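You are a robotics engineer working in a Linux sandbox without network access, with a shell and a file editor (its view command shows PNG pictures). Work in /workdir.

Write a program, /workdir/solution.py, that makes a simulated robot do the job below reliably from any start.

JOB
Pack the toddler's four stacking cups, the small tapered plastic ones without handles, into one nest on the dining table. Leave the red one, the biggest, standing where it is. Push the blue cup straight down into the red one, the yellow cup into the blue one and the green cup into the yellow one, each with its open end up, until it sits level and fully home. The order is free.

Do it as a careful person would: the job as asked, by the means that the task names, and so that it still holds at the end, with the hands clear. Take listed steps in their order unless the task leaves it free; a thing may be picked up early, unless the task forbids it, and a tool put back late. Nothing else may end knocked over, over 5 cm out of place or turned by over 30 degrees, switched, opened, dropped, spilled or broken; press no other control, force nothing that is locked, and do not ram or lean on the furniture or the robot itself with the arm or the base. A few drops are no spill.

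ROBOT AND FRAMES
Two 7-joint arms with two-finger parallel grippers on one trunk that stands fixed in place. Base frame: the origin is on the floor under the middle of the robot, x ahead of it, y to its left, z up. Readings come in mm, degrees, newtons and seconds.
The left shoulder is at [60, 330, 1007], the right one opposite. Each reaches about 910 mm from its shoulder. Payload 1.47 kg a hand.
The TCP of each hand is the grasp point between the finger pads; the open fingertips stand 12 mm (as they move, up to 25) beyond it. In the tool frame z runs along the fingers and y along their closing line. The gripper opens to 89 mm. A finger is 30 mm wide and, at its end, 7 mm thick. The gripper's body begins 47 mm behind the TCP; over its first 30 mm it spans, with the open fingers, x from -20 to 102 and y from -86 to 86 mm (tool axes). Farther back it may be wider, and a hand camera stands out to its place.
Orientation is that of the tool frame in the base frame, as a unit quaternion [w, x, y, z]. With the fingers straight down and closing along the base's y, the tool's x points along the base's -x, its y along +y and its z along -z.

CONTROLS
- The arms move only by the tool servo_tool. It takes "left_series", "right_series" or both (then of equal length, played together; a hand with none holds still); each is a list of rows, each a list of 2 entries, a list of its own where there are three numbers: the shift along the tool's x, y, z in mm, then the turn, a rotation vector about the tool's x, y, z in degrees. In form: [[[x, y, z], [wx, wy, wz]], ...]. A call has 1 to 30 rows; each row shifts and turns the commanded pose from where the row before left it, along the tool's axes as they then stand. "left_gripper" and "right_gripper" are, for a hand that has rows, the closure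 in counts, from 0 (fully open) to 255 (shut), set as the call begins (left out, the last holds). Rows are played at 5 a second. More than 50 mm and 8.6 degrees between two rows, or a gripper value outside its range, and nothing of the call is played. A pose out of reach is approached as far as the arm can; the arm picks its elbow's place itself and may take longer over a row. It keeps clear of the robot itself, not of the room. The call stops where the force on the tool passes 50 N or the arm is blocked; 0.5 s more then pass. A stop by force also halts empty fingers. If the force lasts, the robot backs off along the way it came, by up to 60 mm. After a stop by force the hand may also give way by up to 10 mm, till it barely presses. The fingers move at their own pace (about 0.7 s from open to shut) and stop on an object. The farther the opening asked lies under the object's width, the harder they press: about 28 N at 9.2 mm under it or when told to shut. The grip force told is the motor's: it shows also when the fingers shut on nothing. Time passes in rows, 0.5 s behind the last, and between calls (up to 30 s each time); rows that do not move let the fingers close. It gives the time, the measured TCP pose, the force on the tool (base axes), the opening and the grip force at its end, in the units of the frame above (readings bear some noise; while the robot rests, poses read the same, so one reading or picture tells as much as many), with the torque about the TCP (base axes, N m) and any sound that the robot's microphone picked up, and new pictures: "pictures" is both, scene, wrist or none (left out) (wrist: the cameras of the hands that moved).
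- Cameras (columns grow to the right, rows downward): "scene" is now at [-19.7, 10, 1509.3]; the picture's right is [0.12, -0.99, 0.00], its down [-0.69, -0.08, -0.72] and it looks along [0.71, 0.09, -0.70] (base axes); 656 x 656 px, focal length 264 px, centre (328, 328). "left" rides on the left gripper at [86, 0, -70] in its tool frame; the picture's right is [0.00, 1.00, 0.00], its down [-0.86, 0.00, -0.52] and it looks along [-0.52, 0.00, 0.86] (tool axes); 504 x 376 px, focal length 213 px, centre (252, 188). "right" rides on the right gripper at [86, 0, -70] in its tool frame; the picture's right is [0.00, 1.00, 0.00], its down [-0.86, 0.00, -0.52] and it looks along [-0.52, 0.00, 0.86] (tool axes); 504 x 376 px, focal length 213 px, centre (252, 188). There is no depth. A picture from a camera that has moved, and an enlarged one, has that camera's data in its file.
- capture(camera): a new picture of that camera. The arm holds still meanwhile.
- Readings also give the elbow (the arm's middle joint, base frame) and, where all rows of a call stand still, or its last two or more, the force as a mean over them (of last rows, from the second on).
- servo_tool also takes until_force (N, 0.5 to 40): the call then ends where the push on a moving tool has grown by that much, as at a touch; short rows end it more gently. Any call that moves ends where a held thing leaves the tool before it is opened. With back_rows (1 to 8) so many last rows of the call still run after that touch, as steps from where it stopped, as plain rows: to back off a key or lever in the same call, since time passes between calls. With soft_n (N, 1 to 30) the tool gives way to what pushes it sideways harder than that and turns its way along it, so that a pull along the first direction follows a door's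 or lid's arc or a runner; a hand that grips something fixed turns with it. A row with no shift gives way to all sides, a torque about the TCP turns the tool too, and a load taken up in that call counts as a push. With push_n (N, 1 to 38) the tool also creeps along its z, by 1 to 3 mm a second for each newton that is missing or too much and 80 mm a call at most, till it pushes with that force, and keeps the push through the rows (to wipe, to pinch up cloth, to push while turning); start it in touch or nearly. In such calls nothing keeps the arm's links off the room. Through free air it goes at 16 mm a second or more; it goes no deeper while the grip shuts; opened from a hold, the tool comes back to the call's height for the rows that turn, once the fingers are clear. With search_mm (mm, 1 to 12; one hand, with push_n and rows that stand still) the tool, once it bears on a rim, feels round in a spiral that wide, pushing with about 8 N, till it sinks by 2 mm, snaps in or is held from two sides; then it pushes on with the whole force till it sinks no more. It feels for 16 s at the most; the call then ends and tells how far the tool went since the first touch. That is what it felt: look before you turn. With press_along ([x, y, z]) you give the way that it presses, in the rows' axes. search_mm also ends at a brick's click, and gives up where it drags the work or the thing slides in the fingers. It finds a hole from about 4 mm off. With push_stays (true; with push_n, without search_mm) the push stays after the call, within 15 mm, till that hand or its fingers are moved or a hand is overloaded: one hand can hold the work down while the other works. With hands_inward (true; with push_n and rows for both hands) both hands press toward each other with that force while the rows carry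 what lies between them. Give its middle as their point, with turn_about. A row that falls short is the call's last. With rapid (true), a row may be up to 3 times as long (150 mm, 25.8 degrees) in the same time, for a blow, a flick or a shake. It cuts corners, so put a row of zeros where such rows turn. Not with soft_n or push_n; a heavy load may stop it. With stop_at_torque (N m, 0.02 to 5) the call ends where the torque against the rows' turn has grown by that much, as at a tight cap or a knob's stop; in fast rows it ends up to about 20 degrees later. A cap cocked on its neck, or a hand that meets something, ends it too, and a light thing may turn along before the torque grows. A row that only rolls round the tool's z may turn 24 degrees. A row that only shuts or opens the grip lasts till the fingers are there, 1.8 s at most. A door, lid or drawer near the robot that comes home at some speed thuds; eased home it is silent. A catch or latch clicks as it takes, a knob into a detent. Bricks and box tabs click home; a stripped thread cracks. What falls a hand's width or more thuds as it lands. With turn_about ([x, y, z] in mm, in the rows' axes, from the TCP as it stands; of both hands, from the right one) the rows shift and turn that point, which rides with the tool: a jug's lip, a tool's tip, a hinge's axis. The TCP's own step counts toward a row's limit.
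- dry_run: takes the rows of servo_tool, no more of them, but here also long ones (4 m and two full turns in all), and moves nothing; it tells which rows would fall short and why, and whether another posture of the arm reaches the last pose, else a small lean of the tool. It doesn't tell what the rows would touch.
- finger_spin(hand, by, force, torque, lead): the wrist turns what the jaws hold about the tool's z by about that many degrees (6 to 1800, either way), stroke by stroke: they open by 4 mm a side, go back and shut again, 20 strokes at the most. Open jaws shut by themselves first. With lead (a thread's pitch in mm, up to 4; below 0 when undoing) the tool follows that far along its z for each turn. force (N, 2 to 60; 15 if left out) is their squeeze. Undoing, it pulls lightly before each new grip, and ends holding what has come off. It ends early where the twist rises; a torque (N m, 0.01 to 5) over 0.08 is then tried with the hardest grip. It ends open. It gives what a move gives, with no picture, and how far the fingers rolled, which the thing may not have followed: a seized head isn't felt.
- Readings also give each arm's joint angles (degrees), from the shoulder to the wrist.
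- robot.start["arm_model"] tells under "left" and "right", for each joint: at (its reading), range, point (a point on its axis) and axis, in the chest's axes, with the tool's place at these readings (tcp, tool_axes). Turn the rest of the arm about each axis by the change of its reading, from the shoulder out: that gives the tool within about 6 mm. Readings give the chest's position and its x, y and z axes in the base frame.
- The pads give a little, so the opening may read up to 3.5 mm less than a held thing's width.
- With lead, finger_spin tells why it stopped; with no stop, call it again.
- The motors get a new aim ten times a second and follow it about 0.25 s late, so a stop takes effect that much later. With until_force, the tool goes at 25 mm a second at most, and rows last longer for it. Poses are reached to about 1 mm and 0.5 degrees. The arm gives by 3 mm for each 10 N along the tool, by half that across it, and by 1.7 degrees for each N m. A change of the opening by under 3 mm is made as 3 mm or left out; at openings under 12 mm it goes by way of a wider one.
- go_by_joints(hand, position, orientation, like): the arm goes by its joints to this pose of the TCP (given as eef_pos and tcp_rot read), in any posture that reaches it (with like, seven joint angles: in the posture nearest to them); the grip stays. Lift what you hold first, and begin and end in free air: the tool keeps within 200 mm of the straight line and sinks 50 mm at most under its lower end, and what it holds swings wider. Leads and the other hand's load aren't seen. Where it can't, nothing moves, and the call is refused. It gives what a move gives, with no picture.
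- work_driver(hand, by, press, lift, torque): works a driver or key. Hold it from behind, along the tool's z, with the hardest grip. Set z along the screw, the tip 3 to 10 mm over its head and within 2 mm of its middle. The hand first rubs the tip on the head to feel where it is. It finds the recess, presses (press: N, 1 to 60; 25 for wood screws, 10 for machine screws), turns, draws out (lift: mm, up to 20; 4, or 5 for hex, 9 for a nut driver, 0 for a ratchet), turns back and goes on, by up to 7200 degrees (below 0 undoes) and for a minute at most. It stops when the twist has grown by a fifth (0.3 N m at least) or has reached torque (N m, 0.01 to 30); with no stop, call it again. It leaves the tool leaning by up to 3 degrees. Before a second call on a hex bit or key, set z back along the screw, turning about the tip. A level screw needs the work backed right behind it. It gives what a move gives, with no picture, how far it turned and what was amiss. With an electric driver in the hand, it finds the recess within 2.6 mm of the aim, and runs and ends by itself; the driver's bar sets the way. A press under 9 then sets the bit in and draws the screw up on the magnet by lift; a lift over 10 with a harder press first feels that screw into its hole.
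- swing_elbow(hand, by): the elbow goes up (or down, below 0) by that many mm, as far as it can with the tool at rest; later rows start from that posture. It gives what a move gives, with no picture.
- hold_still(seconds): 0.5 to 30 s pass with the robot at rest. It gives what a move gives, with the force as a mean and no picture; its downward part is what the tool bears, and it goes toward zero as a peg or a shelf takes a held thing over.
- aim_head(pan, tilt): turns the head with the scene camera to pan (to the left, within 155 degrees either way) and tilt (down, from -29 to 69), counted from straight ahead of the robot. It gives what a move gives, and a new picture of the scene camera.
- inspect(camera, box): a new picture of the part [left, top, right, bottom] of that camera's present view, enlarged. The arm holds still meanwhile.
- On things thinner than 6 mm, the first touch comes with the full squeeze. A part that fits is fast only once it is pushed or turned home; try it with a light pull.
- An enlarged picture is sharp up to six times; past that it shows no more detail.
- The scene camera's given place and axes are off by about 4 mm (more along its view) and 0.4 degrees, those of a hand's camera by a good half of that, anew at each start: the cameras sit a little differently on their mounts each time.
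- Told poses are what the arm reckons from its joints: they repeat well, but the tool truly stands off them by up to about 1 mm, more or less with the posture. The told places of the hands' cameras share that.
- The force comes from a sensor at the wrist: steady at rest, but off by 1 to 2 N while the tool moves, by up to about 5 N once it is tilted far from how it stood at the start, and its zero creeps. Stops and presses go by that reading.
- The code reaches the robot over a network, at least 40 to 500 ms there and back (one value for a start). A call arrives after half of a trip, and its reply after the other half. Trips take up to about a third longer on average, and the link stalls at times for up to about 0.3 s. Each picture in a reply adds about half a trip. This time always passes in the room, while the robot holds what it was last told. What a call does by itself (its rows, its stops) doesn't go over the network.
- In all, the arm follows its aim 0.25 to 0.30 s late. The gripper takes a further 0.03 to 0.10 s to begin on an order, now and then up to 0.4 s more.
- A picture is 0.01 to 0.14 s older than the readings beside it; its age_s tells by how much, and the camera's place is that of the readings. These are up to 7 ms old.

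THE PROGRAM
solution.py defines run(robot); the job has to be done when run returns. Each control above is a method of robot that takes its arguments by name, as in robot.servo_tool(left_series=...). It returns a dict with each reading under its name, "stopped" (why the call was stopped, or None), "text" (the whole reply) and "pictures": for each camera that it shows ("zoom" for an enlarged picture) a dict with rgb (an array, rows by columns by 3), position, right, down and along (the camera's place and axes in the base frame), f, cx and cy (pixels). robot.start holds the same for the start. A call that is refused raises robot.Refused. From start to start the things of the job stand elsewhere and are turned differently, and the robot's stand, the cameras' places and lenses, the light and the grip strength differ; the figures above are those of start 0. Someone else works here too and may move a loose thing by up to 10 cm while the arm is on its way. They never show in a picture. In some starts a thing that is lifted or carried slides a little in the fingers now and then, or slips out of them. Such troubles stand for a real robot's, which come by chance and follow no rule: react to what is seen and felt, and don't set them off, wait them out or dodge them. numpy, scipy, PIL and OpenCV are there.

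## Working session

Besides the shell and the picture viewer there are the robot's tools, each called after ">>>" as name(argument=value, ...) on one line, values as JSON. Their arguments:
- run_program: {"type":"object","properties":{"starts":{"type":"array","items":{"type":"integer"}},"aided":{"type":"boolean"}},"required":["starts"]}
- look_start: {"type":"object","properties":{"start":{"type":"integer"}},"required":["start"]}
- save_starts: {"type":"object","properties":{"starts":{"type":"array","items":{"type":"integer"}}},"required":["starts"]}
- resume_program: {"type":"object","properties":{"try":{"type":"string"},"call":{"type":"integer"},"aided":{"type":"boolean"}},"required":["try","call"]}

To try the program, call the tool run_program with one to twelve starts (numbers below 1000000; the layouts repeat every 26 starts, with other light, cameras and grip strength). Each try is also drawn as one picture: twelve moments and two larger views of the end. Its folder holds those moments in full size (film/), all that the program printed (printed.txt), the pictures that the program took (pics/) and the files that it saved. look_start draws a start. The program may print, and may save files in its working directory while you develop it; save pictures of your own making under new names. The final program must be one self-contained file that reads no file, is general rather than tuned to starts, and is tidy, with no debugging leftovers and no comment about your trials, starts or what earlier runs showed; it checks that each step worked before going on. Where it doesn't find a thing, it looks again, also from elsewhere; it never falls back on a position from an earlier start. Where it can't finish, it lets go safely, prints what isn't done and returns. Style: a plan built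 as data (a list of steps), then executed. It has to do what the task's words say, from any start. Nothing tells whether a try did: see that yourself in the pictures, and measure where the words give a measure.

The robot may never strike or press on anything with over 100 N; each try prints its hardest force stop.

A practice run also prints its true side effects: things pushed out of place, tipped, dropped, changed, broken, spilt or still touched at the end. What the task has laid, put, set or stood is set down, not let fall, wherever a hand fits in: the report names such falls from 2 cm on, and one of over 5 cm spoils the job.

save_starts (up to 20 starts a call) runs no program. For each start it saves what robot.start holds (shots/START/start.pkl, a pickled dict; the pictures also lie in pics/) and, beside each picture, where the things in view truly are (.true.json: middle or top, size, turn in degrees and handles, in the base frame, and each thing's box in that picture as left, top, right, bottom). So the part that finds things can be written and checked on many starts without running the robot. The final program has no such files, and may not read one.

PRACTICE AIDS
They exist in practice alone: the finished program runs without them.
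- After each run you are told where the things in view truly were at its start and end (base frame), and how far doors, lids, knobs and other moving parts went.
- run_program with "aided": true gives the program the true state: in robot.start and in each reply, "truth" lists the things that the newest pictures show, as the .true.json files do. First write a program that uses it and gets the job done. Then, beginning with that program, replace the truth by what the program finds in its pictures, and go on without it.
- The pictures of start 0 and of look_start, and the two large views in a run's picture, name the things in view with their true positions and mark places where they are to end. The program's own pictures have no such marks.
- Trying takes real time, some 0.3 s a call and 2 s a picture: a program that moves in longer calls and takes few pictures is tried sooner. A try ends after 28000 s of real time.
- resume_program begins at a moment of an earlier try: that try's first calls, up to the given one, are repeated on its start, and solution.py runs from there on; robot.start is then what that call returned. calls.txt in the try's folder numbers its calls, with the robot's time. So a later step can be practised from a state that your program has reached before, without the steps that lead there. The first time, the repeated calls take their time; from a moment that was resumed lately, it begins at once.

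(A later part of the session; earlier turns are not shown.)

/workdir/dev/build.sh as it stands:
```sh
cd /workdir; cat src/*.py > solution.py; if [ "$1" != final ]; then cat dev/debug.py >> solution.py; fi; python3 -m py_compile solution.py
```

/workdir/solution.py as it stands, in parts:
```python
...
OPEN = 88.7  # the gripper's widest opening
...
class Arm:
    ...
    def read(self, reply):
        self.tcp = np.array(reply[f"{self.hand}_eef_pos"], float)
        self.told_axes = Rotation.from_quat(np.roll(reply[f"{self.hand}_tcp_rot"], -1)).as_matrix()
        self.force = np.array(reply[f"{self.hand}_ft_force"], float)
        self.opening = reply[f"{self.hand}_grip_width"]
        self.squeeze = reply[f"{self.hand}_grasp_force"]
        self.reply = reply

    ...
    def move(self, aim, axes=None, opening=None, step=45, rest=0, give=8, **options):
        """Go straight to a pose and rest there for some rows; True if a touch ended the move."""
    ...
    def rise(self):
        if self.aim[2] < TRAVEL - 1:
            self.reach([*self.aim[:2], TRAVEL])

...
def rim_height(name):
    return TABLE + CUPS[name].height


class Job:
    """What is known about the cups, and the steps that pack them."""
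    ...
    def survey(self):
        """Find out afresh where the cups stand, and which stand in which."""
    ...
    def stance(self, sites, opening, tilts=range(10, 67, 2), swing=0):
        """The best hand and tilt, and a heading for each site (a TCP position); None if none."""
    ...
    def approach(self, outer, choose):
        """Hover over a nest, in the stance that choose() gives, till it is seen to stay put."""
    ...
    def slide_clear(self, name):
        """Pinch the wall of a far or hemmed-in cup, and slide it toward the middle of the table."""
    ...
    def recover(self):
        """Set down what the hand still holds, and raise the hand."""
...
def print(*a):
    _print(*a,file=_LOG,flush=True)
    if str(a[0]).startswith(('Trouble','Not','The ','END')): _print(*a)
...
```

View /workdir/runs/090_start185/film.png

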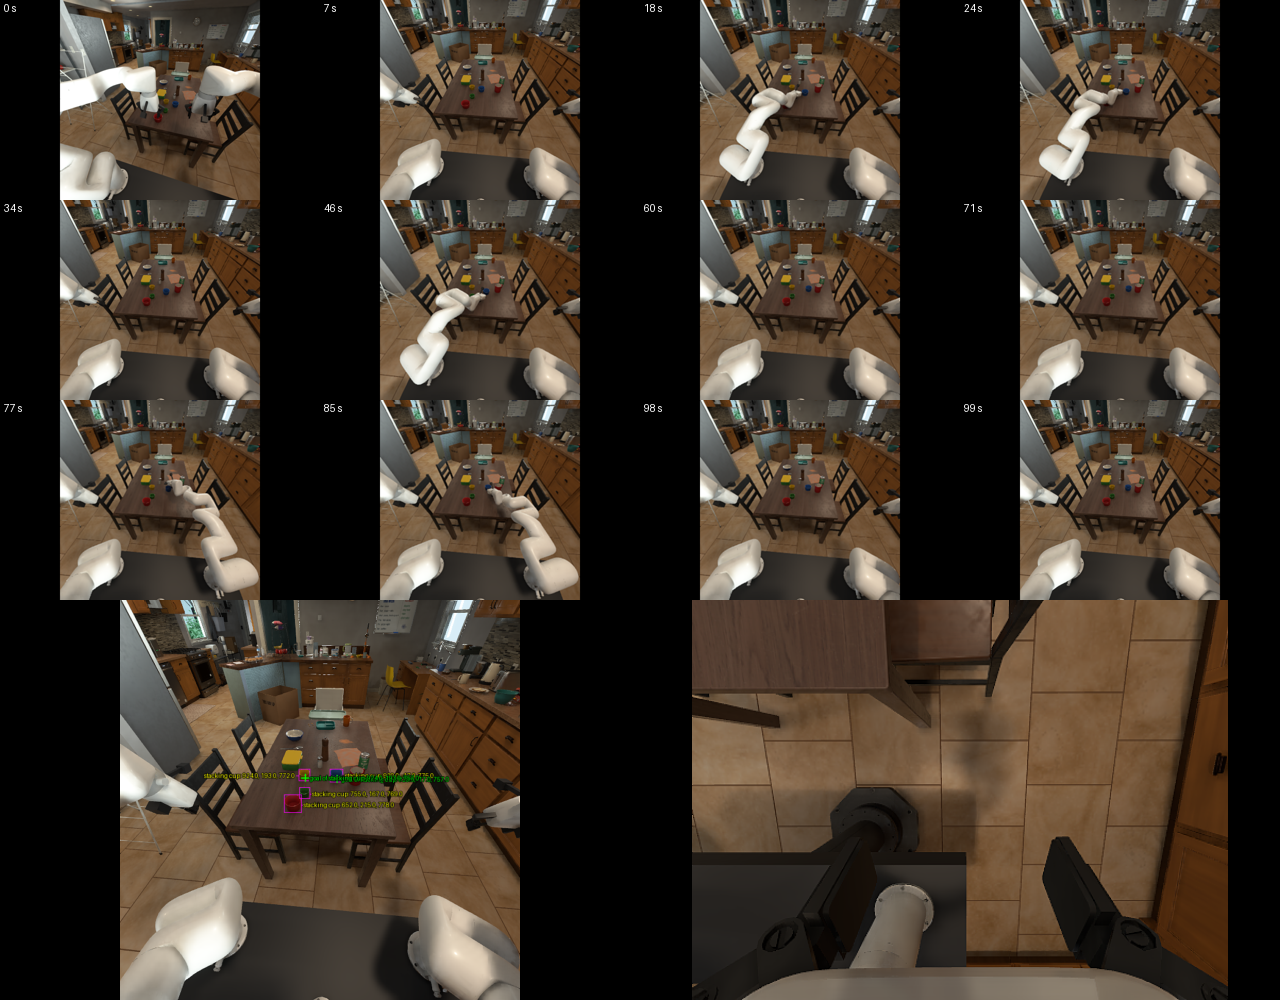

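```bash
cd /workdir && sh dev/build.sh && cat dev/far.py >> solution.py
```

```text
(no output)
```

>>> run_program(starts=[0,192,26,218], aided=true)

```text
start 0: the program ran to its end; ended at 143 s after 62 calls; force stops 0; side effects: none; picture: runs/091_start0/film.png
truly, at the start (base frame, mm): stacking cup middle [603.0, -15.0, 775.0], turned -28.0 degrees; stacking cup middle [784.0, -85.0, 778.0], turned -2.0 degrees; stacking cup middle [886.0, 173.0, 772.0], turned 150.0 degrees; stacking cup middle [734.0, 30.0, 769.0], turned -2.0 degrees
truly, at the end (base frame, mm): stacking cup middle [603.0, -15.0, 775.0], turned -28.0 degrees; stacking cup middle [784.0, -85.0, 778.0], turned -2.0 degrees; stacking cup middle [865.0, 60.0, 772.0], turned 144.0 degrees; stacking cup middle [734.0, 30.0, 769.0], turned -2.0 degrees; salt shaker middle [1100.0, 50.0, 794.0], turned -90.0 degrees; mug middle [962.0, -204.0, 798.0], turned -50.0 degrees; lunch box lid middle [1130.0, 248.0, 804.0], turned to -0.0 degrees (shut 0.0, open 130.0); lunch box middle [1130.0, 250.0, 775.0], turned 0.0 degrees; pepper mill middle [1200.0, 20.0, 840.0], turned -90.0 degrees; empty seltzer can middle [1100.0, -250.0, 811.0], turned -90.0 degrees
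truly, parts that move: lunch box lid turns from 0 (shut) to 130 (open) degrees: -0 at the start, -0 to -0 on the way, -0 at the end
Not: pushed yellow to 879 [912.0, 113.0, 772.0] 0
Not:    slid to 823 [857.0, 126.0, 772.0] 0
Not: pushed yellow to 916 [947.0, 103.0, 772.0] 0
Not:    slid to 845 [873.0, 98.0, 772.0] 0
Not: pushed yellow to 918 [943.0, 79.0, 772.0] 0
Not:    slid to 849 [865.0, 60.0, 772.0] 0
END

start 192: the program ran to its end; ended at 108 s after 51 calls; force stops 0; side effects: none; picture: runs/091_start192/film.png
truly, at the start (base frame, mm): stacking cup middle [859.0, -69.0, 775.0], turned 89.0 degrees; stacking cup middle [601.0, 9.0, 778.0], turned 41.0 degrees; stacking cup middle [880.0, 218.0, 772.0], turned 128.0 degrees; stacking cup middle [770.0, 201.0, 769.0], turned 8.0 degrees
truly, at the end (base frame, mm): stacking cup middle [926.0, -7.0, 775.0], turned 43.0 degrees; stacking cup middle [601.0, 9.0, 778.0], turned 41.0 degrees; stacking cup middle [880.0, 218.0, 772.0], turned 128.0 degrees; stacking cup middle [770.0, 201.0, 769.0], turned 8.0 degrees
truly, parts that move: lunch box lid turns from 0 (shut) to 130 (open) degrees: -0 at the start, -0 to -0 on the way, -0 at the end
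Not: pushed blue to 908 [923.0, -49.0, 775.0] 0
Not:    slid to 838 [850.0, -50.0, 775.0] 0
Not: pushed blue to 920 [928.0, -24.0, 775.0] 0
Not:    slid to 850 [856.0, -33.0, 775.0] 0
Not: pushed blue to 924 [926.0, -7.0, 775.0] 0
Trouble the fingers can't get at the blue cup
END

start 26: the program ran to its end; ended at 97 s after 46 calls; force stops 0; side effects: none; picture: runs/091_start26/film.png
truly, at the start (base frame, mm): stacking cup middle [603.0, -15.0, 775.0], turned -27.0 degrees; stacking cup middle [784.0, -85.0, 778.0], turned -2.0 degrees; stacking cup middle [886.0, 173.0, 772.0], turned 150.0 degrees; stacking cup middle [734.0, 30.0, 769.0], turned -2.0 degrees
truly, at the end (base frame, mm): stacking cup middle [603.0, -15.0, 775.0], turned -27.0 degrees; stacking cup middle [784.0, -85.0, 778.0], turned -2.0 degrees; stacking cup middle [975.0, 218.0, 772.0], turned -164.0 degrees; stacking cup middle [734.0, 30.0, 769.0], turned -2.0 degrees
truly, parts that move: lunch box lid turns from 0 (shut) to 130 (open) degrees: -0 at the start, -0 to -0 on the way, -0 at the end
Trouble the yellow cup isn't where it was
Not: pushed yellow to 918 [975.0, 253.0, 772.0] 0
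Not:    slid to 853 [907.0, 227.0, 772.0] 0
Not: pushed yellow to 922 [975.0, 218.0, 772.0] 0
Trouble the fingers can't get at the yellow cup
END

start 218: the program ran to its end; ended at 91 s after 45 calls; force stops 0; side effects: none; picture: runs/091_start218/film.png
truly, at the start (base frame, mm): stacking cup middle [859.0, -69.0, 775.0], turned 89.0 degrees; stacking cup middle [601.0, 9.0, 778.0], turned 41.0 degrees; stacking cup middle [880.0, 218.0, 772.0], turned 128.0 degrees; stacking cup middle [770.0, 201.0, 769.0], turned 8.0 degrees
truly, at the end (base frame, mm): stacking cup middle [841.0, -38.0, 775.0], turned 3.0 degrees; stacking cup middle [601.0, 9.0, 778.0], turned 41.0 degrees; stacking cup middle [880.0, 218.0, 772.0], turned 128.0 degrees; stacking cup middle [770.0, 201.0, 769.0], turned 8.0 degrees
truly, parts that move: lunch box lid turns from 0 (shut) to 130 (open) degrees: -0 at the start, -0 to -0 on the way, -0 at the end
Not: pushed blue to 908 [923.0, -49.0, 775.0] 0
Not:    slid to 837 [850.0, -52.0, 775.0] 0
Not: pushed blue to 918 [927.0, -29.0, 775.0] 0
Not:    slid to 834 [841.0, -38.0, 775.0] 0
Trouble the blue cup isn't where it was
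END
```

```bash
cd /workdir && cat > dev/near.py <<'E'

def _T(robot):
    r=robot.capture(camera='left')
    return {{92:'red',82:'blue',72:'yellow',62:'green'}.get(int(round(max(t['size'])))):t for t in r['truth'] if t['name']=='stacking cup'}
def _run(robot):
    job=Job(robot); job.survey()
    for name in ('green','yellow','blue'):
      try:
        job.approach(name,lambda: job.stance([(*job.places[name],rim_height(name))],OPEN)); arm=job.arm; p=job.places[name]
        job.slide_clear(name); arm.rise(); e=job.places[name]
        arm.move(arm.aim,opening=OPEN,rest=3,pictures='wrist')
        t={{92:'red',82:'blue',72:'yellow',62:'green'}.get(int(round(max(t['size'])))):t for t in arm.reply['truth'] if t['name']=='stacking cup'}[name]
        print('Not:',name,'tilt',round(np.degrees(np.arccos(-arm.axes[2,2]))),p.round(),'->',e.round(),'true',t['centre'],t['tilt'])
      except Trouble as e:
        print('Trouble',e); job.recover(); job.survey()
E
sh dev/build.sh && cat dev/near.py >> solution.py
```

```text
(no output)
```

>>> run_program(starts=[1,4,6], aided=true)

```text
start 1: the program ran to its end; ended at 66 s after 34 calls; force stops 0; side effects: none; picture: runs/092_start1/film.png
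truly, at the start (base frame, mm): stacking cup middle [703.0, -46.0, 775.0], turned 7.0 degrees; stacking cup middle [783.0, 71.0, 778.0], turned -10.0 degrees; stacking cup middle [635.0, 255.0, 772.0], turned -102.0 degrees; stacking cup middle [601.0, -36.0, 769.0], turned 112.0 degrees
truly, at the end (base frame, mm): stacking cup middle [685.0, -106.0, 775.0], turned 22.0 degrees; stacking cup middle [783.0, 71.0, 778.0], turned -10.0 degrees; stacking cup middle [641.0, 201.0, 772.0], turned -117.0 degrees; stacking cup middle [582.0, 17.0, 769.0], turned 117.0 degrees; mug middle [912.0, -154.0, 798.0], turned -50.0 degrees; empty seltzer can middle [1050.0, -200.0, 811.0], turned -90.0 degrees; salt shaker middle [1050.0, 100.0, 794.0], turned -90.0 degrees
truly, parts that move: lunch box lid turns from 0 (shut) to 130 (open) degrees: -0 at the start, -0 to -0 on the way, -0 at the end
Not: green tilt 10 [603. -40.] -> [595.  20.] true [582.0, 17.0, 769.0] 0
Not: yellow tilt 10 [634. 255.] -> [634. 195.] true [641.0, 201.0, 772.0] 0
Not: blue tilt 12 [703. -46.] -> [ 680. -101.] true [685.0, -106.0, 775.0] 0
END

start 4: the program ran to its end; ended at 83 s after 41 calls; force stops 0; side effects: none; picture: runs/092_start4/film.png
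truly, at the start (base frame, mm): stacking cup middle [597.0, 41.0, 775.0], turned 14.0 degrees; stacking cup middle [841.0, -2.0, 778.0], turned -111.0 degrees; stacking cup middle [648.0, 195.0, 772.0], turned 76.0 degrees; stacking cup middle [543.0, 187.0, 769.0], turned -78.0 degrees
truly, at the end (base frame, mm): stacking cup middle [651.0, 3.0, 775.0], turned -4.0 degrees; stacking cup middle [841.0, -2.0, 778.0], turned -111.0 degrees; stacking cup middle [709.0, 158.0, 772.0], turned 96.0 degrees; stacking cup middle [547.0, 149.0, 769.0], turned -57.0 degrees; mug middle [912.0, -154.0, 798.0], turned -50.0 degrees
truly, parts that move: lunch box lid turns from 0 (shut) to 130 (open) degrees: -0 at the start, -0 to -0 on the way, -0 at the end
Not: green tilt 10 [543. 185.] -> [543. 125.] true [547.0, 149.0, 769.0] 0
Not: yellow tilt 10 [648. 195.] -> [700. 165.] true [709.0, 158.0, 772.0] 0
Not: blue tilt 10 [597.  41.] -> [640.  -1.] true [651.0, 3.0, 775.0] 0
END

start 6: the program ran to its end; ended at 82 s after 36 calls; force stops 0; side effects: none; picture: runs/092_start6/film.png
truly, at the start (base frame, mm): stacking cup middle [586.0, -60.0, 775.0], turned 18.0 degrees; stacking cup middle [812.0, 10.0, 778.0], turned -79.0 degrees; stacking cup middle [730.0, 144.0, 772.0], turned 111.0 degrees; stacking cup middle [744.0, -121.0, 769.0], turned -137.0 degrees
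truly, at the end (base frame, mm): stacking cup middle [585.0, -9.0, 775.0], turned 28.0 degrees; stacking cup middle [812.0, 10.0, 778.0], turned -79.0 degrees; stacking cup middle [689.0, 113.0, 772.0], turned 99.0 degrees; stacking cup middle [696.0, -167.0, 769.0], turned -140.0 degrees; mug middle [912.0, -204.0, 798.0], turned -50.0 degrees; salt shaker middle [1050.0, 50.0, 794.0], turned -90.0 degrees
truly, parts that move: lunch box lid turns from 0 (shut) to 130 (open) degrees: -0 at the start, -0 to -0 on the way, -0 at the end
Not: green tilt 10 [ 743. -121.] -> [ 695. -157.] true [696.0, -167.0, 769.0] 0
Not: yellow tilt 10 [729. 143.] -> [681. 107.] true [689.0, 113.0, 772.0] 0
Not: blue tilt 10 [585. -61.] -> [585.  -1.] true [585.0, -9.0, 775.0] 0
END
```

```bash
cd /workdir && sh dev/build.sh final && cp solution.py old/solution_093.py && rm -rf old/src_093 && cp -r src old/src_093 && md5sum solution.py && awk 'length>100' solution.py; grep -n -i -E "truth|debug|open\(|pickle|start [0-9]" solution.py; sed -n '/def wall_grips/,/def pick/p' solution.py
```

```text
7d634992d8cf1e318e9217516744f454  solution.py
    def wall_grips(self, name):
        """TCP positions for pinching a cup's wall: at each side, or as near to that as it gets."""
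        arm, place, grips = self.arm, self.places[name], []
        across, back = arm.axes[:, 1], np.cross(arm.axes[:, 1], UP)
        middle = [*place, rim_height(name) - 5.5] - arm.axes @ fingertip(26)
        for way in (1, -1):
            arc = (middle + (CUPS[name].rim - 2) * (way * np.cos(a) * across + np.sin(a) * back)
                   for a in np.radians(range(0, 46, 5)))
            grips += [grip for grip in arc if stretch(arm.hand, grip, arm.axes) <= REACH - 3][:1]
        return sorted(grips, key=lambda grip: distance(grip, MIDDLE))

    def slide_clear(self, name):
        """Pinch the wall of a far or hemmed-in cup, and slide it toward the middle of the table."""
        arm, place, shoulder = self.arm, self.places[name], SHOULDERS[self.arm.hand]
        farthest = max(distance(place, shoulder) - 40, 780)
        ends = [spot for spot in place + 60 * SPOKES
                if spot[0] >= min(FRONT, place[0]) and distance(spot, shoulder) < farthest]
        if not ends:
            raise Trouble(f"there is nowhere to slide the {name} cup to")
        end = self.by_room(name, np.array(ends))[0]
        for grip in self.wall_grips(name):
            if self.reach_down(name, grip, 26):
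                try:
                    arm.set_fingers(0)
                    arm.reach(arm.aim + [*(end - place), 0], step=5, until_force=8)
                finally:
                    arm.set_fingers(26)
                self.places[name] = end
                return
        raise Trouble(f"the fingers can't get at the {name} cup")

    def pick(self, name, goal):
```

>>> run_program(starts=[220,221,222,223,224,225,226,227,228,229,230,231])

```text
start 220: the program ran to its end; ended at 224 s after 116 calls; force stops 0; side effects: none; picture: runs/093_start220/film.png
truly, at the start (base frame, mm): stacking cup middle [723.0, -49.0, 775.0], turned -90.0 degrees; stacking cup middle [837.0, 60.0, 778.0], turned -106.0 degrees; stacking cup middle [660.0, 254.0, 772.0], turned 140.0 degrees; stacking cup middle [805.0, 264.0, 769.0], turned -21.0 degrees
truly, at the end (base frame, mm): stacking cup middle [837.0, 58.0, 783.0], turned -71.0 degrees; stacking cup middle [837.0, 58.0, 778.0], turned -106.0 degrees; stacking cup middle [837.0, 58.0, 786.0], turned 144.0 degrees; stacking cup middle [837.0, 58.0, 787.0], turned -26.0 degrees
truly, parts that move: lunch box lid turns from 0 (shut) to 130 (open) degrees: -0 at the start, -0 to -0 on the way, -0 at the end
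The four cups are nested and pressed home.

start 221: the program ran to its end; ended at 252 s after 134 calls; force stops 0; side effects: none; picture: runs/093_start221/film.png
truly, at the start (base frame, mm): stacking cup middle [572.0, -28.0, 775.0], turned -133.0 degrees; stacking cup middle [752.0, 143.0, 778.0], turned -72.0 degrees; stacking cup middle [848.0, 253.0, 772.0], turned 88.0 degrees; stacking cup middle [619.0, 212.0, 769.0], turned 137.0 degrees
truly, at the end (base frame, mm): stacking cup middle [751.0, 143.0, 783.0], turned -127.0 degrees; stacking cup middle [751.0, 143.0, 778.0], turned -72.0 degrees; stacking cup middle [751.0, 143.0, 786.0], turned 63.0 degrees; stacking cup middle [751.0, 143.0, 788.0], turned 143.0 degrees
truly, parts that move: lunch box lid turns from 0 (shut) to 130 (open) degrees: -0 at the start, -0 to -0 on the way, -0 at the end
The four cups are nested and pressed home.

start 222: the program ran to its end; ended at 239 s after 119 calls; force stops 0; side effects: none; picture: runs/093_start222/film.png
truly, at the start (base frame, mm): stacking cup middle [711.0, -71.0, 775.0], turned 146.0 degrees; stacking cup middle [752.0, 73.0, 778.0], turned 119.0 degrees; stacking cup middle [917.0, 143.0, 772.0], turned 152.0 degrees; stacking cup middle [581.0, 133.0, 769.0], turned -38.0 degrees
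truly, at the end (base frame, mm): stacking cup middle [754.0, 73.0, 783.0], turned 153.0 degrees; stacking cup middle [754.0, 73.0, 778.0], turned 118.0 degrees; stacking cup middle [754.0, 73.0, 786.0], turned 143.0 degrees; stacking cup middle [754.0, 73.0, 787.0], turned -47.0 degrees
truly, parts that move: lunch box lid turns from 0 (shut) to 130 (open) degrees: -0 at the start, -0 to -0 on the way, -0 at the end
The four cups are nested and pressed home.

start 223: the program ran to its end; ended at 245 s after 140 calls; force stops 0; side effects: none; picture: runs/093_start223/film.png
truly, at the start (base frame, mm): stacking cup middle [571.0, -101.0, 775.0], turned 92.0 degrees; stacking cup middle [830.0, 14.0, 778.0], turned 18.0 degrees; stacking cup middle [633.0, 206.0, 772.0], turned -116.0 degrees; stacking cup middle [567.0, 58.0, 769.0], turned 57.0 degrees
truly, at the end (base frame, mm): stacking cup middle [830.0, 15.0, 783.0], turned 99.0 degrees; stacking cup middle [830.0, 15.0, 778.0], turned 19.0 degrees; stacking cup middle [830.0, 15.0, 786.0], turned -161.0 degrees; stacking cup middle [830.0, 15.0, 787.0], turned 54.0 degrees
truly, parts that move: lunch box lid turns from 0 (shut) to 130 (open) degrees: -0 at the start, -0 to -0 on the way, -0 at the end
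Trouble: the left arm didn't arrive: stopped in row 5 (left hand): the held thing left the tool; the commanded pose is now the measured one.
Trouble: the yellow cup has shifted.
The four cups are nested and pressed home.

start 224: the program ran to its end; ended at 271 s after 133 calls; force stops 0; side effects: none; picture: runs/093_start224/film.png
truly, at the start (base frame, mm): stacking cup middle [575.0, -79.0, 775.0], turned -166.0 degrees; stacking cup middle [899.0, 131.0, 778.0], turned -13.0 degrees; stacking cup middle [557.0, 201.0, 772.0], turned -64.0 degrees; stacking cup middle [572.0, 89.0, 769.0], turned -141.0 degrees
truly, at the end (base frame, mm): stacking cup middle [900.0, 130.0, 783.0], turned -138.0 degrees; stacking cup middle [900.0, 130.0, 778.0], turned -13.0 degrees; stacking cup middle [900.0, 130.0, 786.0], turned -58.0 degrees; stacking cup middle [900.0, 130.0, 787.0], turned -113.0 degrees
truly, parts that move: lunch box lid turns from 0 (shut) to 130 (open) degrees: -0 at the start, -0 to -0 on the way, -0 at the end
The four cups are nested and pressed home.

start 225: the program ran to its end; ended at 242 s after 125 calls; force stops 0; side effects: none; picture: runs/093_start225/film.png
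truly, at the start (base frame, mm): stacking cup middle [626.0, 115.0, 775.0], turned 164.0 degrees; stacking cup middle [853.0, 167.0, 778.0], turned 52.0 degrees; stacking cup middle [659.0, 243.0, 772.0], turned 134.0 degrees; stacking cup middle [619.0, 4.0, 769.0], turned -112.0 degrees
truly, at the end (base frame, mm): stacking cup middle [855.0, 164.0, 783.0], turned -171.0 degrees; stacking cup middle [855.0, 164.0, 778.0], turned 64.0 degrees; stacking cup middle [855.0, 164.0, 786.0], turned 154.0 degrees; stacking cup middle [855.0, 164.0, 787.0], turned -61.0 degrees
truly, parts that move: lunch box lid turns from 0 (shut) to 130 (open) degrees: -0 at the start, -0 to -0 on the way, -0 at the end
Trouble: the left arm didn't arrive: stopped in row 1 (left hand): the held thing left the tool; the commanded pose is now the measured one.
The four cups are nested and pressed home.

start 226: the program ran to its end; ended at 237 s after 132 calls; force stops 0; side effects: none; picture: runs/093_start226/film.png
truly, at the start (base frame, mm): stacking cup middle [676.0, -124.0, 775.0], turned 29.0 degrees; stacking cup middle [853.0, -20.0, 778.0], turned 152.0 degrees; stacking cup middle [576.0, 105.0, 772.0], turned 99.0 degrees; stacking cup middle [692.0, 49.0, 769.0], turned -26.0 degrees
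truly, at the end (base frame, mm): stacking cup middle [854.0, -21.0, 783.0], turned 30.0 degrees; stacking cup middle [854.0, -21.0, 778.0], turned 156.0 degrees; stacking cup middle [854.0, -21.0, 786.0], turned 85.0 degrees; stacking cup middle [854.0, -21.0, 787.0], turned -39.0 degrees
truly, parts that move: lunch box lid turns from 0 (shut) to 130 (open) degrees: -0 at the start, -0 to -0 on the way, -0 at the end
Trouble: the yellow cup isn't well in the fingers.
The four cups are nested and pressed home.

start 227: the program ran to its end; ended at 217 s after 116 calls; force stops 0; side effects: none; picture: runs/093_start227/film.png
truly, at the start (base frame, mm): stacking cup middle [677.0, -33.0, 775.0], turned 175.0 degrees; stacking cup middle [904.0, 75.0, 778.0], turned 149.0 degrees; stacking cup middle [556.0, 83.0, 772.0], turned 4.0 degrees; stacking cup middle [598.0, 197.0, 769.0], turned -174.0 degrees
truly, at the end (base frame, mm): stacking cup middle [902.0, 72.0, 783.0], turned -176.0 degrees; stacking cup middle [902.0, 72.0, 778.0], turned 149.0 degrees; stacking cup middle [902.0, 72.0, 786.0], turned 14.0 degrees; stacking cup middle [902.0, 72.0, 787.0], turned -176.0 degrees
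truly, parts that move: lunch box lid turns from 0 (shut) to 130 (open) degrees: -0 at the start, -0 to -0 on the way, -0 at the end
The four cups are nested and pressed home.

start 228: the program ran to its end; ended at 255 s after 134 calls; force stops 0; side effects: none; picture: runs/093_start228/film.png
truly, at the start (base frame, mm): stacking cup middle [698.0, -19.0, 775.0], turned 81.0 degrees; stacking cup middle [875.0, 43.0, 778.0], turned 110.0 degrees; stacking cup middle [675.0, 137.0, 772.0], turned 46.0 degrees; stacking cup middle [545.0, 103.0, 769.0], turned 87.0 degrees
truly, at the end (base frame, mm): stacking cup middle [877.0, 43.0, 783.0], turned 101.0 degrees; stacking cup middle [877.0, 43.0, 778.0], turned 111.0 degrees; stacking cup middle [877.0, 43.0, 786.0], turned 66.0 degrees; stacking cup middle [877.0, 43.0, 787.0], turned 101.0 degrees
truly, parts that move: lunch box lid turns from 0 (shut) to 130 (open) degrees: -0 at the start, -0 to -0 on the way, -0 at the end
The four cups are nested and pressed home.

start 229: the program ran to its end; ended at 256 s after 138 calls; force stops 0; side effects: none; picture: runs/093_start229/film.png
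truly, at the start (base frame, mm): stacking cup middle [691.0, 91.0, 775.0], turned -99.0 degrees; stacking cup middle [656.0, -41.0, 778.0], turned -12.0 degrees; stacking cup middle [753.0, 227.0, 772.0], turned -173.0 degrees; stacking cup middle [586.0, 183.0, 769.0], turned 128.0 degrees
truly, at the end (base frame, mm): stacking cup middle [658.0, -40.0, 783.0], turned -94.0 degrees; stacking cup middle [658.0, -40.0, 778.0], turned -14.0 degrees; stacking cup middle [658.0, -40.0, 786.0], turned -174.0 degrees; stacking cup middle [658.0, -40.0, 788.0], turned 131.0 degrees
truly, parts that move: lunch box lid turns from 0 (shut) to 130 (open) degrees: -0 at the start, -0 to -0 on the way, -0 at the end
The four cups are nested and pressed home.

start 230: the program ran to its end; ended at 398 s after 201 calls; force stops 0; side effects: none; picture: runs/093_start230/film.png
truly, at the start (base frame, mm): stacking cup middle [826.0, -30.0, 775.0], turned 25.0 degrees; stacking cup middle [894.0, 131.0, 778.0], turned 151.0 degrees; stacking cup middle [648.0, 230.0, 772.0], turned -110.0 degrees; stacking cup middle [584.0, 1.0, 769.0], turned -42.0 degrees
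truly, at the end (base frame, mm): stacking cup middle [894.0, 128.0, 783.0], turned 28.0 degrees; stacking cup middle [894.0, 128.0, 778.0], turned 153.0 degrees; stacking cup middle [894.0, 128.0, 786.0], turned -117.0 degrees; stacking cup middle [894.0, 128.0, 787.0], turned -37.0 degrees
truly, parts that move: lunch box lid turns from 0 (shut) to 130 (open) degrees: -0 at the start, -0 to -0 on the way, -0 at the end
Trouble: the left arm didn't arrive: stopped in row 7 (left hand): the held thing left the tool; the commanded pose is now the measured one.
Trouble: the left arm didn't arrive: stopped in row 10 (left hand): the held thing left the tool; the commanded pose is now the measured one.
The four cups are nested and pressed home.

start 231: the program ran to its end; ended at 283 s after 133 calls; force stops 0; side effects: none; picture: runs/093_start231/film.png
truly, at the start (base frame, mm): stacking cup middle [682.0, -13.0, 775.0], turned 137.0 degrees; stacking cup middle [869.0, 23.0, 778.0], turned 97.0 degrees; stacking cup middle [752.0, 215.0, 772.0], turned -8.0 degrees; stacking cup middle [587.0, 210.0, 769.0], turned -80.0 degrees
truly, at the end (base frame, mm): stacking cup middle [868.0, 23.0, 783.0], turned 153.0 degrees; stacking cup middle [868.0, 23.0, 778.0], turned 98.0 degrees; stacking cup middle [868.0, 23.0, 786.0], turned -17.0 degrees; stacking cup middle [868.0, 23.0, 787.0], turned -72.0 degrees
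truly, parts that move: lunch box lid turns from 0 (shut) to 130 (open) degrees: -0 at the start, -0 to -0 on the way, -0 at the end
The four cups are nested and pressed home.
```

```bash
cd /workdir && md5sum solution.py old/solution_093.py runs/093_start231/solution.py && ls runs | tail -3
```

```text
7d634992d8cf1e318e9217516744f454  solution.py
7d634992d8cf1e318e9217516744f454  old/solution_093.py
7d634992d8cf1e318e9217516744f454  runs/093_start231/solution.py
093_start229
093_start230
093_start231
```

View /workdir/runs/093_start230/film.png

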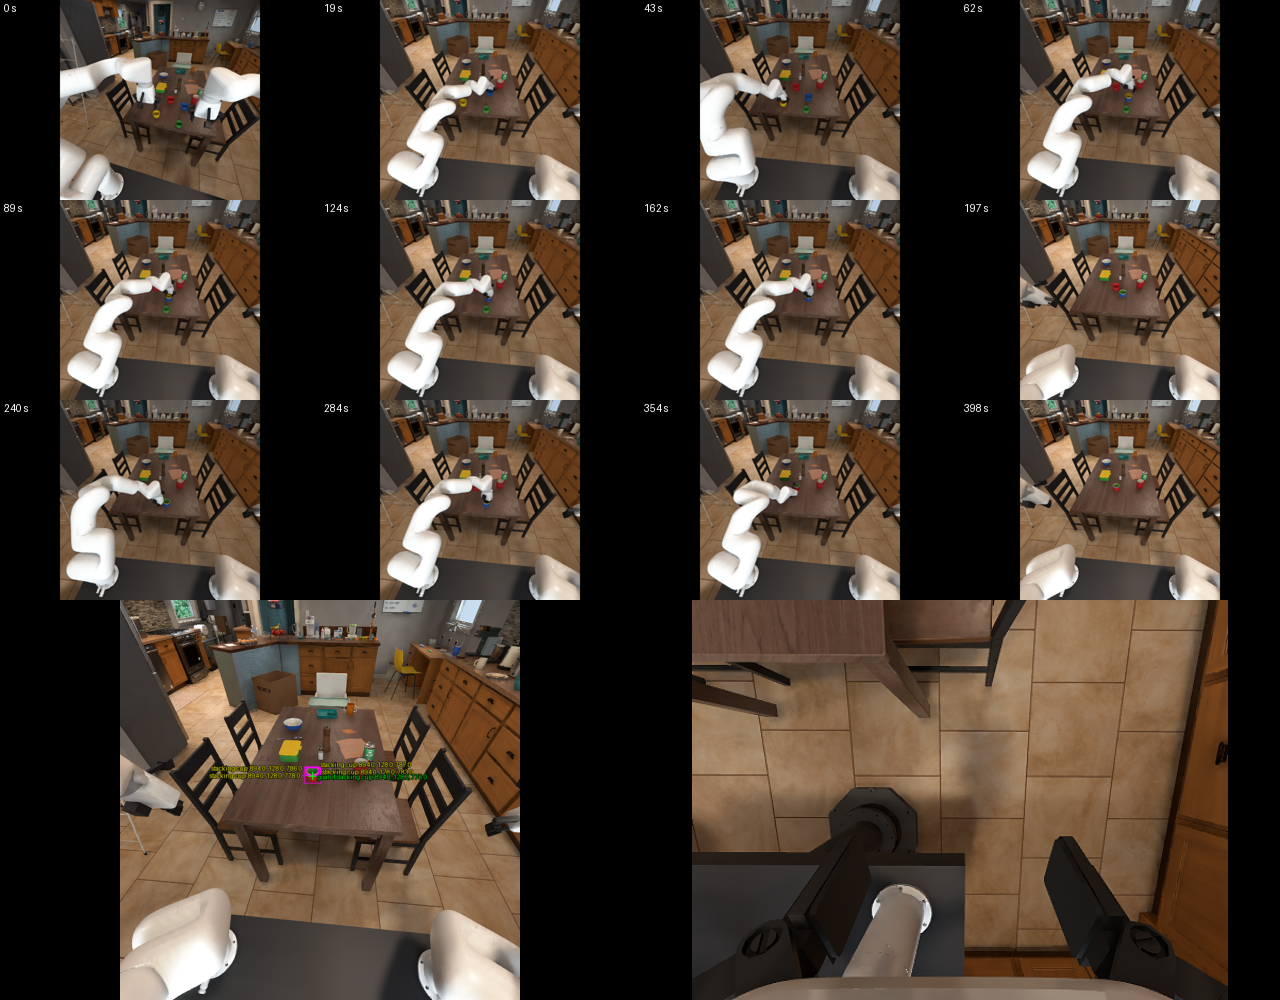

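>>> run_program(starts=[232,233,234,235,236,237,238,239,240,241,242,243])

```text
start 232: the program ran to its end; ended at 361 s after 172 calls; force stops 0; side effects: none; picture: runs/094_start232/film.png
truly, at the start (base frame, mm): stacking cup middle [577.0, 69.0, 775.0], turned 80.0 degrees; stacking cup middle [846.0, 71.0, 778.0], turned 68.0 degrees; stacking cup middle [857.0, 214.0, 772.0], turned 36.0 degrees; stacking cup middle [830.0, -72.0, 769.0], turned 98.0 degrees
truly, at the end (base frame, mm): stacking cup middle [847.0, 72.0, 783.0], turned 80.0 degrees; stacking cup middle [847.0, 72.0, 778.0], turned 70.0 degrees; stacking cup middle [847.0, 72.0, 786.0], turned 0.0 degrees; stacking cup middle [847.0, 72.0, 787.0], turned 125.0 degrees
truly, parts that move: lunch box lid turns from 0 (shut) to 130 (open) degrees: -0 at the start, -0 to -0 on the way, -0 at the end
Trouble: the left arm didn't arrive: stopped in row 6 (left hand): the held thing left the tool; the commanded pose is now the measured one.
Trouble: the yellow cup has shifted.
The four cups are nested and pressed home.

start 233: the program ran to its end; ended at 221 s after 130 calls; force stops 0; side effects: none; picture: runs/094_start233/film.png
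truly, at the start (base frame, mm): stacking cup middle [846.0, -45.0, 775.0], turned -94.0 degrees; stacking cup middle [601.0, 20.0, 778.0], turned -125.0 degrees; stacking cup middle [868.0, 147.0, 772.0], turned 94.0 degrees; stacking cup middle [595.0, 151.0, 769.0], turned -98.0 degrees
truly, at the end (base frame, mm): stacking cup middle [604.0, 19.0, 783.0], turned -93.0 degrees; stacking cup middle [604.0, 19.0, 778.0], turned -129.0 degrees; stacking cup middle [604.0, 19.0, 786.0], turned 77.0 degrees; stacking cup middle [604.0, 19.0, 788.0], turned -113.0 degrees
truly, parts that move: lunch box lid turns from 0 (shut) to 130 (open) degrees: -0 at the start, -0 to -0 on the way, -0 at the end
The four cups are nested and pressed home.

start 234: the program ran to its end; ended at 320 s after 175 calls; force stops 0; side effects: none; picture: runs/094_start234/film.png
truly, at the start (base frame, mm): stacking cup middle [603.0, -15.0, 775.0], turned -28.0 degrees; stacking cup middle [784.0, -85.0, 778.0], turned -2.0 degrees; stacking cup middle [886.0, 173.0, 772.0], turned 150.0 degrees; stacking cup middle [734.0, 30.0, 769.0], turned -2.0 degrees
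truly, at the end (base frame, mm): stacking cup middle [783.0, -86.0, 783.0], turned -37.0 degrees; stacking cup middle [783.0, -86.0, 778.0], turned -2.0 degrees; stacking cup middle [783.0, -86.0, 786.0], turned 133.0 degrees; stacking cup middle [783.0, -86.0, 787.0], turned -12.0 degrees
truly, parts that move: lunch box lid turns from 0 (shut) to 130 (open) degrees: -0 at the start, -0 to -0 on the way, -0 at the end
The four cups are nested and pressed home.

start 235: the program ran to its end; ended at 202 s after 115 calls; force stops 0; side effects: none; picture: runs/094_start235/film.png
truly, at the start (base frame, mm): stacking cup middle [703.0, -46.0, 775.0], turned 7.0 degrees; stacking cup middle [783.0, 71.0, 778.0], turned -10.0 degrees; stacking cup middle [635.0, 255.0, 772.0], turned -102.0 degrees; stacking cup middle [601.0, -36.0, 769.0], turned 112.0 degrees
truly, at the end (base frame, mm): stacking cup middle [782.0, 69.0, 783.0], turned 25.0 degrees; stacking cup middle [782.0, 69.0, 778.0], turned -10.0 degrees; stacking cup middle [782.0, 69.0, 786.0], turned -100.0 degrees; stacking cup middle [782.0, 69.0, 787.0], turned 135.0 degrees
truly, parts that move: lunch box lid turns from 0 (shut) to 130 (open) degrees: -0 at the start, -0 to -0 on the way, -0 at the end
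The four cups are nested and pressed home.

start 236: the program ran to its end; ended at 310 s after 162 calls; force stops 0; side effects: none; picture: runs/094_start236/film.png
truly, at the start (base frame, mm): stacking cup middle [652.0, -106.0, 775.0], turned 171.0 degrees; stacking cup middle [820.0, -30.0, 778.0], turned -87.0 degrees; stacking cup middle [874.0, 214.0, 772.0], turned 144.0 degrees; stacking cup middle [620.0, 100.0, 769.0], turned 158.0 degrees
truly, at the end (base frame, mm): stacking cup middle [818.0, -29.0, 783.0], turned 149.0 degrees; stacking cup middle [818.0, -29.0, 778.0], turned -86.0 degrees; stacking cup middle [818.0, -29.0, 786.0], turned 139.0 degrees; stacking cup middle [818.0, -29.0, 787.0], turned 149.0 degrees
truly, parts that move: lunch box lid turns from 0 (shut) to 130 (open) degrees: -0 at the start, -0 to -0 on the way, -0 at the end
Trouble: the yellow cup has shifted.
The four cups are nested and pressed home.

start 237: the program ran to its end; ended at 290 s after 162 calls; force stops 0; side effects: none; picture: runs/094_start237/film.png
truly, at the start (base frame, mm): stacking cup middle [894.0, 67.0, 775.0], turned 37.0 degrees; stacking cup middle [613.0, 217.0, 778.0], turned -14.0 degrees; stacking cup middle [924.0, 193.0, 772.0], turned -75.0 degrees; stacking cup middle [755.0, 167.0, 769.0], turned 157.0 degrees
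truly, at the end (base frame, mm): stacking cup middle [614.0, 217.0, 783.0], turned 52.0 degrees; stacking cup middle [614.0, 217.0, 778.0], turned -3.0 degrees; stacking cup middle [614.0, 217.0, 786.0], turned -73.0 degrees; stacking cup middle [614.0, 217.0, 788.0], turned 162.0 degrees
truly, parts that move: lunch box lid turns from 0 (shut) to 130 (open) degrees: -0 at the start, -0 to -0 on the way, -0 at the end
The four cups are nested and pressed home.

start 238: the program ran to its end; ended at 265 s after 140 calls; force stops 0; side effects: none; picture: runs/094_start238/film.png
truly, at the start (base frame, mm): stacking cup middle [597.0, 41.0, 775.0], turned 14.0 degrees; stacking cup middle [841.0, -2.0, 778.0], turned -111.0 degrees; stacking cup middle [648.0, 195.0, 772.0], turned 76.0 degrees; stacking cup middle [543.0, 187.0, 769.0], turned -78.0 degrees
truly, at the end (base frame, mm): stacking cup middle [842.0, -2.0, 783.0], turned 26.0 degrees; stacking cup middle [842.0, -2.0, 778.0], turned -119.0 degrees; stacking cup middle [842.0, -2.0, 786.0], turned 61.0 degrees; stacking cup middle [842.0, -2.0, 787.0], turned -84.0 degrees
truly, parts that move: lunch box lid turns from 0 (shut) to 130 (open) degrees: -0 at the start, -0 to -0 on the way, -0 at the end
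Trouble: the yellow cup has shifted.
The four cups are nested and pressed home.

start 239: the program ran to its end; ended at 272 s after 140 calls; force stops 0; side effects: none; picture: runs/094_start239/film.png
truly, at the start (base frame, mm): stacking cup middle [640.0, -27.0, 775.0], turned -142.0 degrees; stacking cup middle [805.0, 95.0, 778.0], turned 140.0 degrees; stacking cup middle [590.0, 356.0, 772.0], turned -114.0 degrees; stacking cup middle [652.0, 202.0, 769.0], turned 103.0 degrees
truly, at the end (base frame, mm): stacking cup middle [807.0, 94.0, 783.0], turned -120.0 degrees; stacking cup middle [807.0, 94.0, 778.0], turned 140.0 degrees; stacking cup middle [807.0, 94.0, 786.0], turned -130.0 degrees; stacking cup middle [807.0, 94.0, 787.0], turned 105.0 degrees
truly, parts that move: lunch box lid turns from 0 (shut) to 130 (open) degrees: -0 at the start, -0 to -0 on the way, -0 at the end
The four cups are nested and pressed home.

start 240: the program ran to its end; ended at 497 s after 240 calls; force stops 0; side effects: none; picture: runs/094_start240/film.png
truly, at the start (base frame, mm): stacking cup middle [586.0, -60.0, 775.0], turned 18.0 degrees; stacking cup middle [812.0, 10.0, 778.0], turned -79.0 degrees; stacking cup middle [730.0, 144.0, 772.0], turned 112.0 degrees; stacking cup middle [744.0, -121.0, 769.0], turned -137.0 degrees
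truly, at the end (base frame, mm): stacking cup middle [812.0, 10.0, 783.0], turned 2.0 degrees; stacking cup middle [812.0, 10.0, 778.0], turned -78.0 degrees; stacking cup middle [812.0, 10.0, 786.0], turned 57.0 degrees; stacking cup middle [812.0, 10.0, 787.0], turned -133.0 degrees
truly, parts that move: lunch box lid turns from 0 (shut) to 130 (open) degrees: -0 at the start, -0 to -0 on the way, -0 at the end
Trouble: the yellow cup has shifted.
Trouble: the right arm didn't arrive: stopped in row 7 (right hand): the held thing left the tool; the commanded pose is now the measured one.
Trouble: the right arm didn't arrive: stopped in row 1 (right hand): the held thing left the tool; the commanded pose is now the measured one.
The four cups are nested and pressed home.

start 241: the program ran to its end; ended at 311 s after 166 calls; force stops 0; side effects: none; picture: runs/094_start241/film.png
truly, at the start (base frame, mm): stacking cup middle [829.0, 70.0, 775.0], turned -118.0 degrees; stacking cup middle [839.0, -54.0, 778.0], turned -93.0 degrees; stacking cup middle [665.0, 114.0, 772.0], turned -30.0 degrees; stacking cup middle [530.0, 46.0, 769.0], turned -80.0 degrees
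truly, at the end (base frame, mm): stacking cup middle [837.0, -53.0, 783.0], turned -128.0 degrees; stacking cup middle [837.0, -53.0, 778.0], turned -93.0 degrees; stacking cup middle [837.0, -53.0, 786.0], turned -48.0 degrees; stacking cup middle [837.0, -53.0, 788.0], turned -83.0 degrees
truly, parts that move: lunch box lid turns from 0 (shut) to 130 (open) degrees: -0 at the start, -0 to -0 on the way, -0 at the end
The four cups are nested and pressed home.

start 242: the program ran to its end; ended at 257 s after 134 calls; force stops 0; side effects: none; picture: runs/094_start242/film.png
truly, at the start (base frame, mm): stacking cup middle [756.0, -91.0, 775.0], turned -28.0 degrees; stacking cup middle [738.0, 174.0, 778.0], turned 164.0 degrees; stacking cup middle [883.0, 225.0, 772.0], turned -132.0 degrees; stacking cup middle [584.0, -131.0, 769.0], turned -78.0 degrees
truly, at the end (base frame, mm): stacking cup middle [739.0, 173.0, 783.0], turned -6.0 degrees; stacking cup middle [739.0, 173.0, 778.0], turned 164.0 degrees; stacking cup middle [739.0, 173.0, 786.0], turned -131.0 degrees; stacking cup middle [739.0, 173.0, 787.0], turned -51.0 degrees
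truly, parts that move: lunch box lid turns from 0 (shut) to 130 (open) degrees: -0 at the start, -0 to -0 on the way, -0 at the end
The four cups are nested and pressed home.

start 243: the program ran to its end; ended at 240 s after 119 calls; force stops 0; side effects: none; picture: runs/094_start243/film.png
truly, at the start (base frame, mm): stacking cup middle [762.0, -39.0, 775.0], turned -19.0 degrees; stacking cup middle [616.0, 155.0, 778.0], turned -82.0 degrees; stacking cup middle [762.0, 226.0, 772.0], turned -127.0 degrees; stacking cup middle [552.0, -22.0, 769.0], turned -94.0 degrees
truly, at the end (base frame, mm): stacking cup middle [616.0, 156.0, 783.0], turned -2.0 degrees; stacking cup middle [616.0, 156.0, 778.0], turned -82.0 degrees; stacking cup middle [616.0, 156.0, 786.0], turned -127.0 degrees; stacking cup middle [616.0, 156.0, 787.0], turned -92.0 degrees
truly, parts that move: lunch box lid turns from 0 (shut) to 130 (open) degrees: -0 at the start, -0 to -0 on the way, -0 at the end
The four cups are nested and pressed home.
```

```bash
cd /workdir && md5sum solution.py runs/093_start220/solution.py runs/094_start243/solution.py && python3 -m py_compile solution.py && echo "done: $(grep -l 'nested and pressed home' runs/09[34]_*/printed.txt | wc -l)"; echo "slips: $(grep -l -E 'left the tool|well in the fingers' runs/09[34]_*/printed.txt | wc -l)"; echo "shifted: $(grep -l 'has shifted' runs/09[34]_*/printed.txt | wc -l)"
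```

```text
7d634992d8cf1e318e9217516744f454  solution.py
7d634992d8cf1e318e9217516744f454  runs/093_start220/solution.py
7d634992d8cf1e318e9217516744f454  runs/094_start243/solution.py
done: 24
slips: 6
shifted: 5
```

```bash
cd /workdir && md5sum solution.py old/solution_093.py && python3 -c "import ast;ast.parse(open('solution.py').read());print('parses')" && wc -l solution.py && grep -nE "open\(|pickle|truth|imwrite|\.save\(|np\.load" solution.py
```

```text
7d634992d8cf1e318e9217516744f454  solution.py
7d634992d8cf1e318e9217516744f454  old/solution_093.py
parses
1190 solution.py
```

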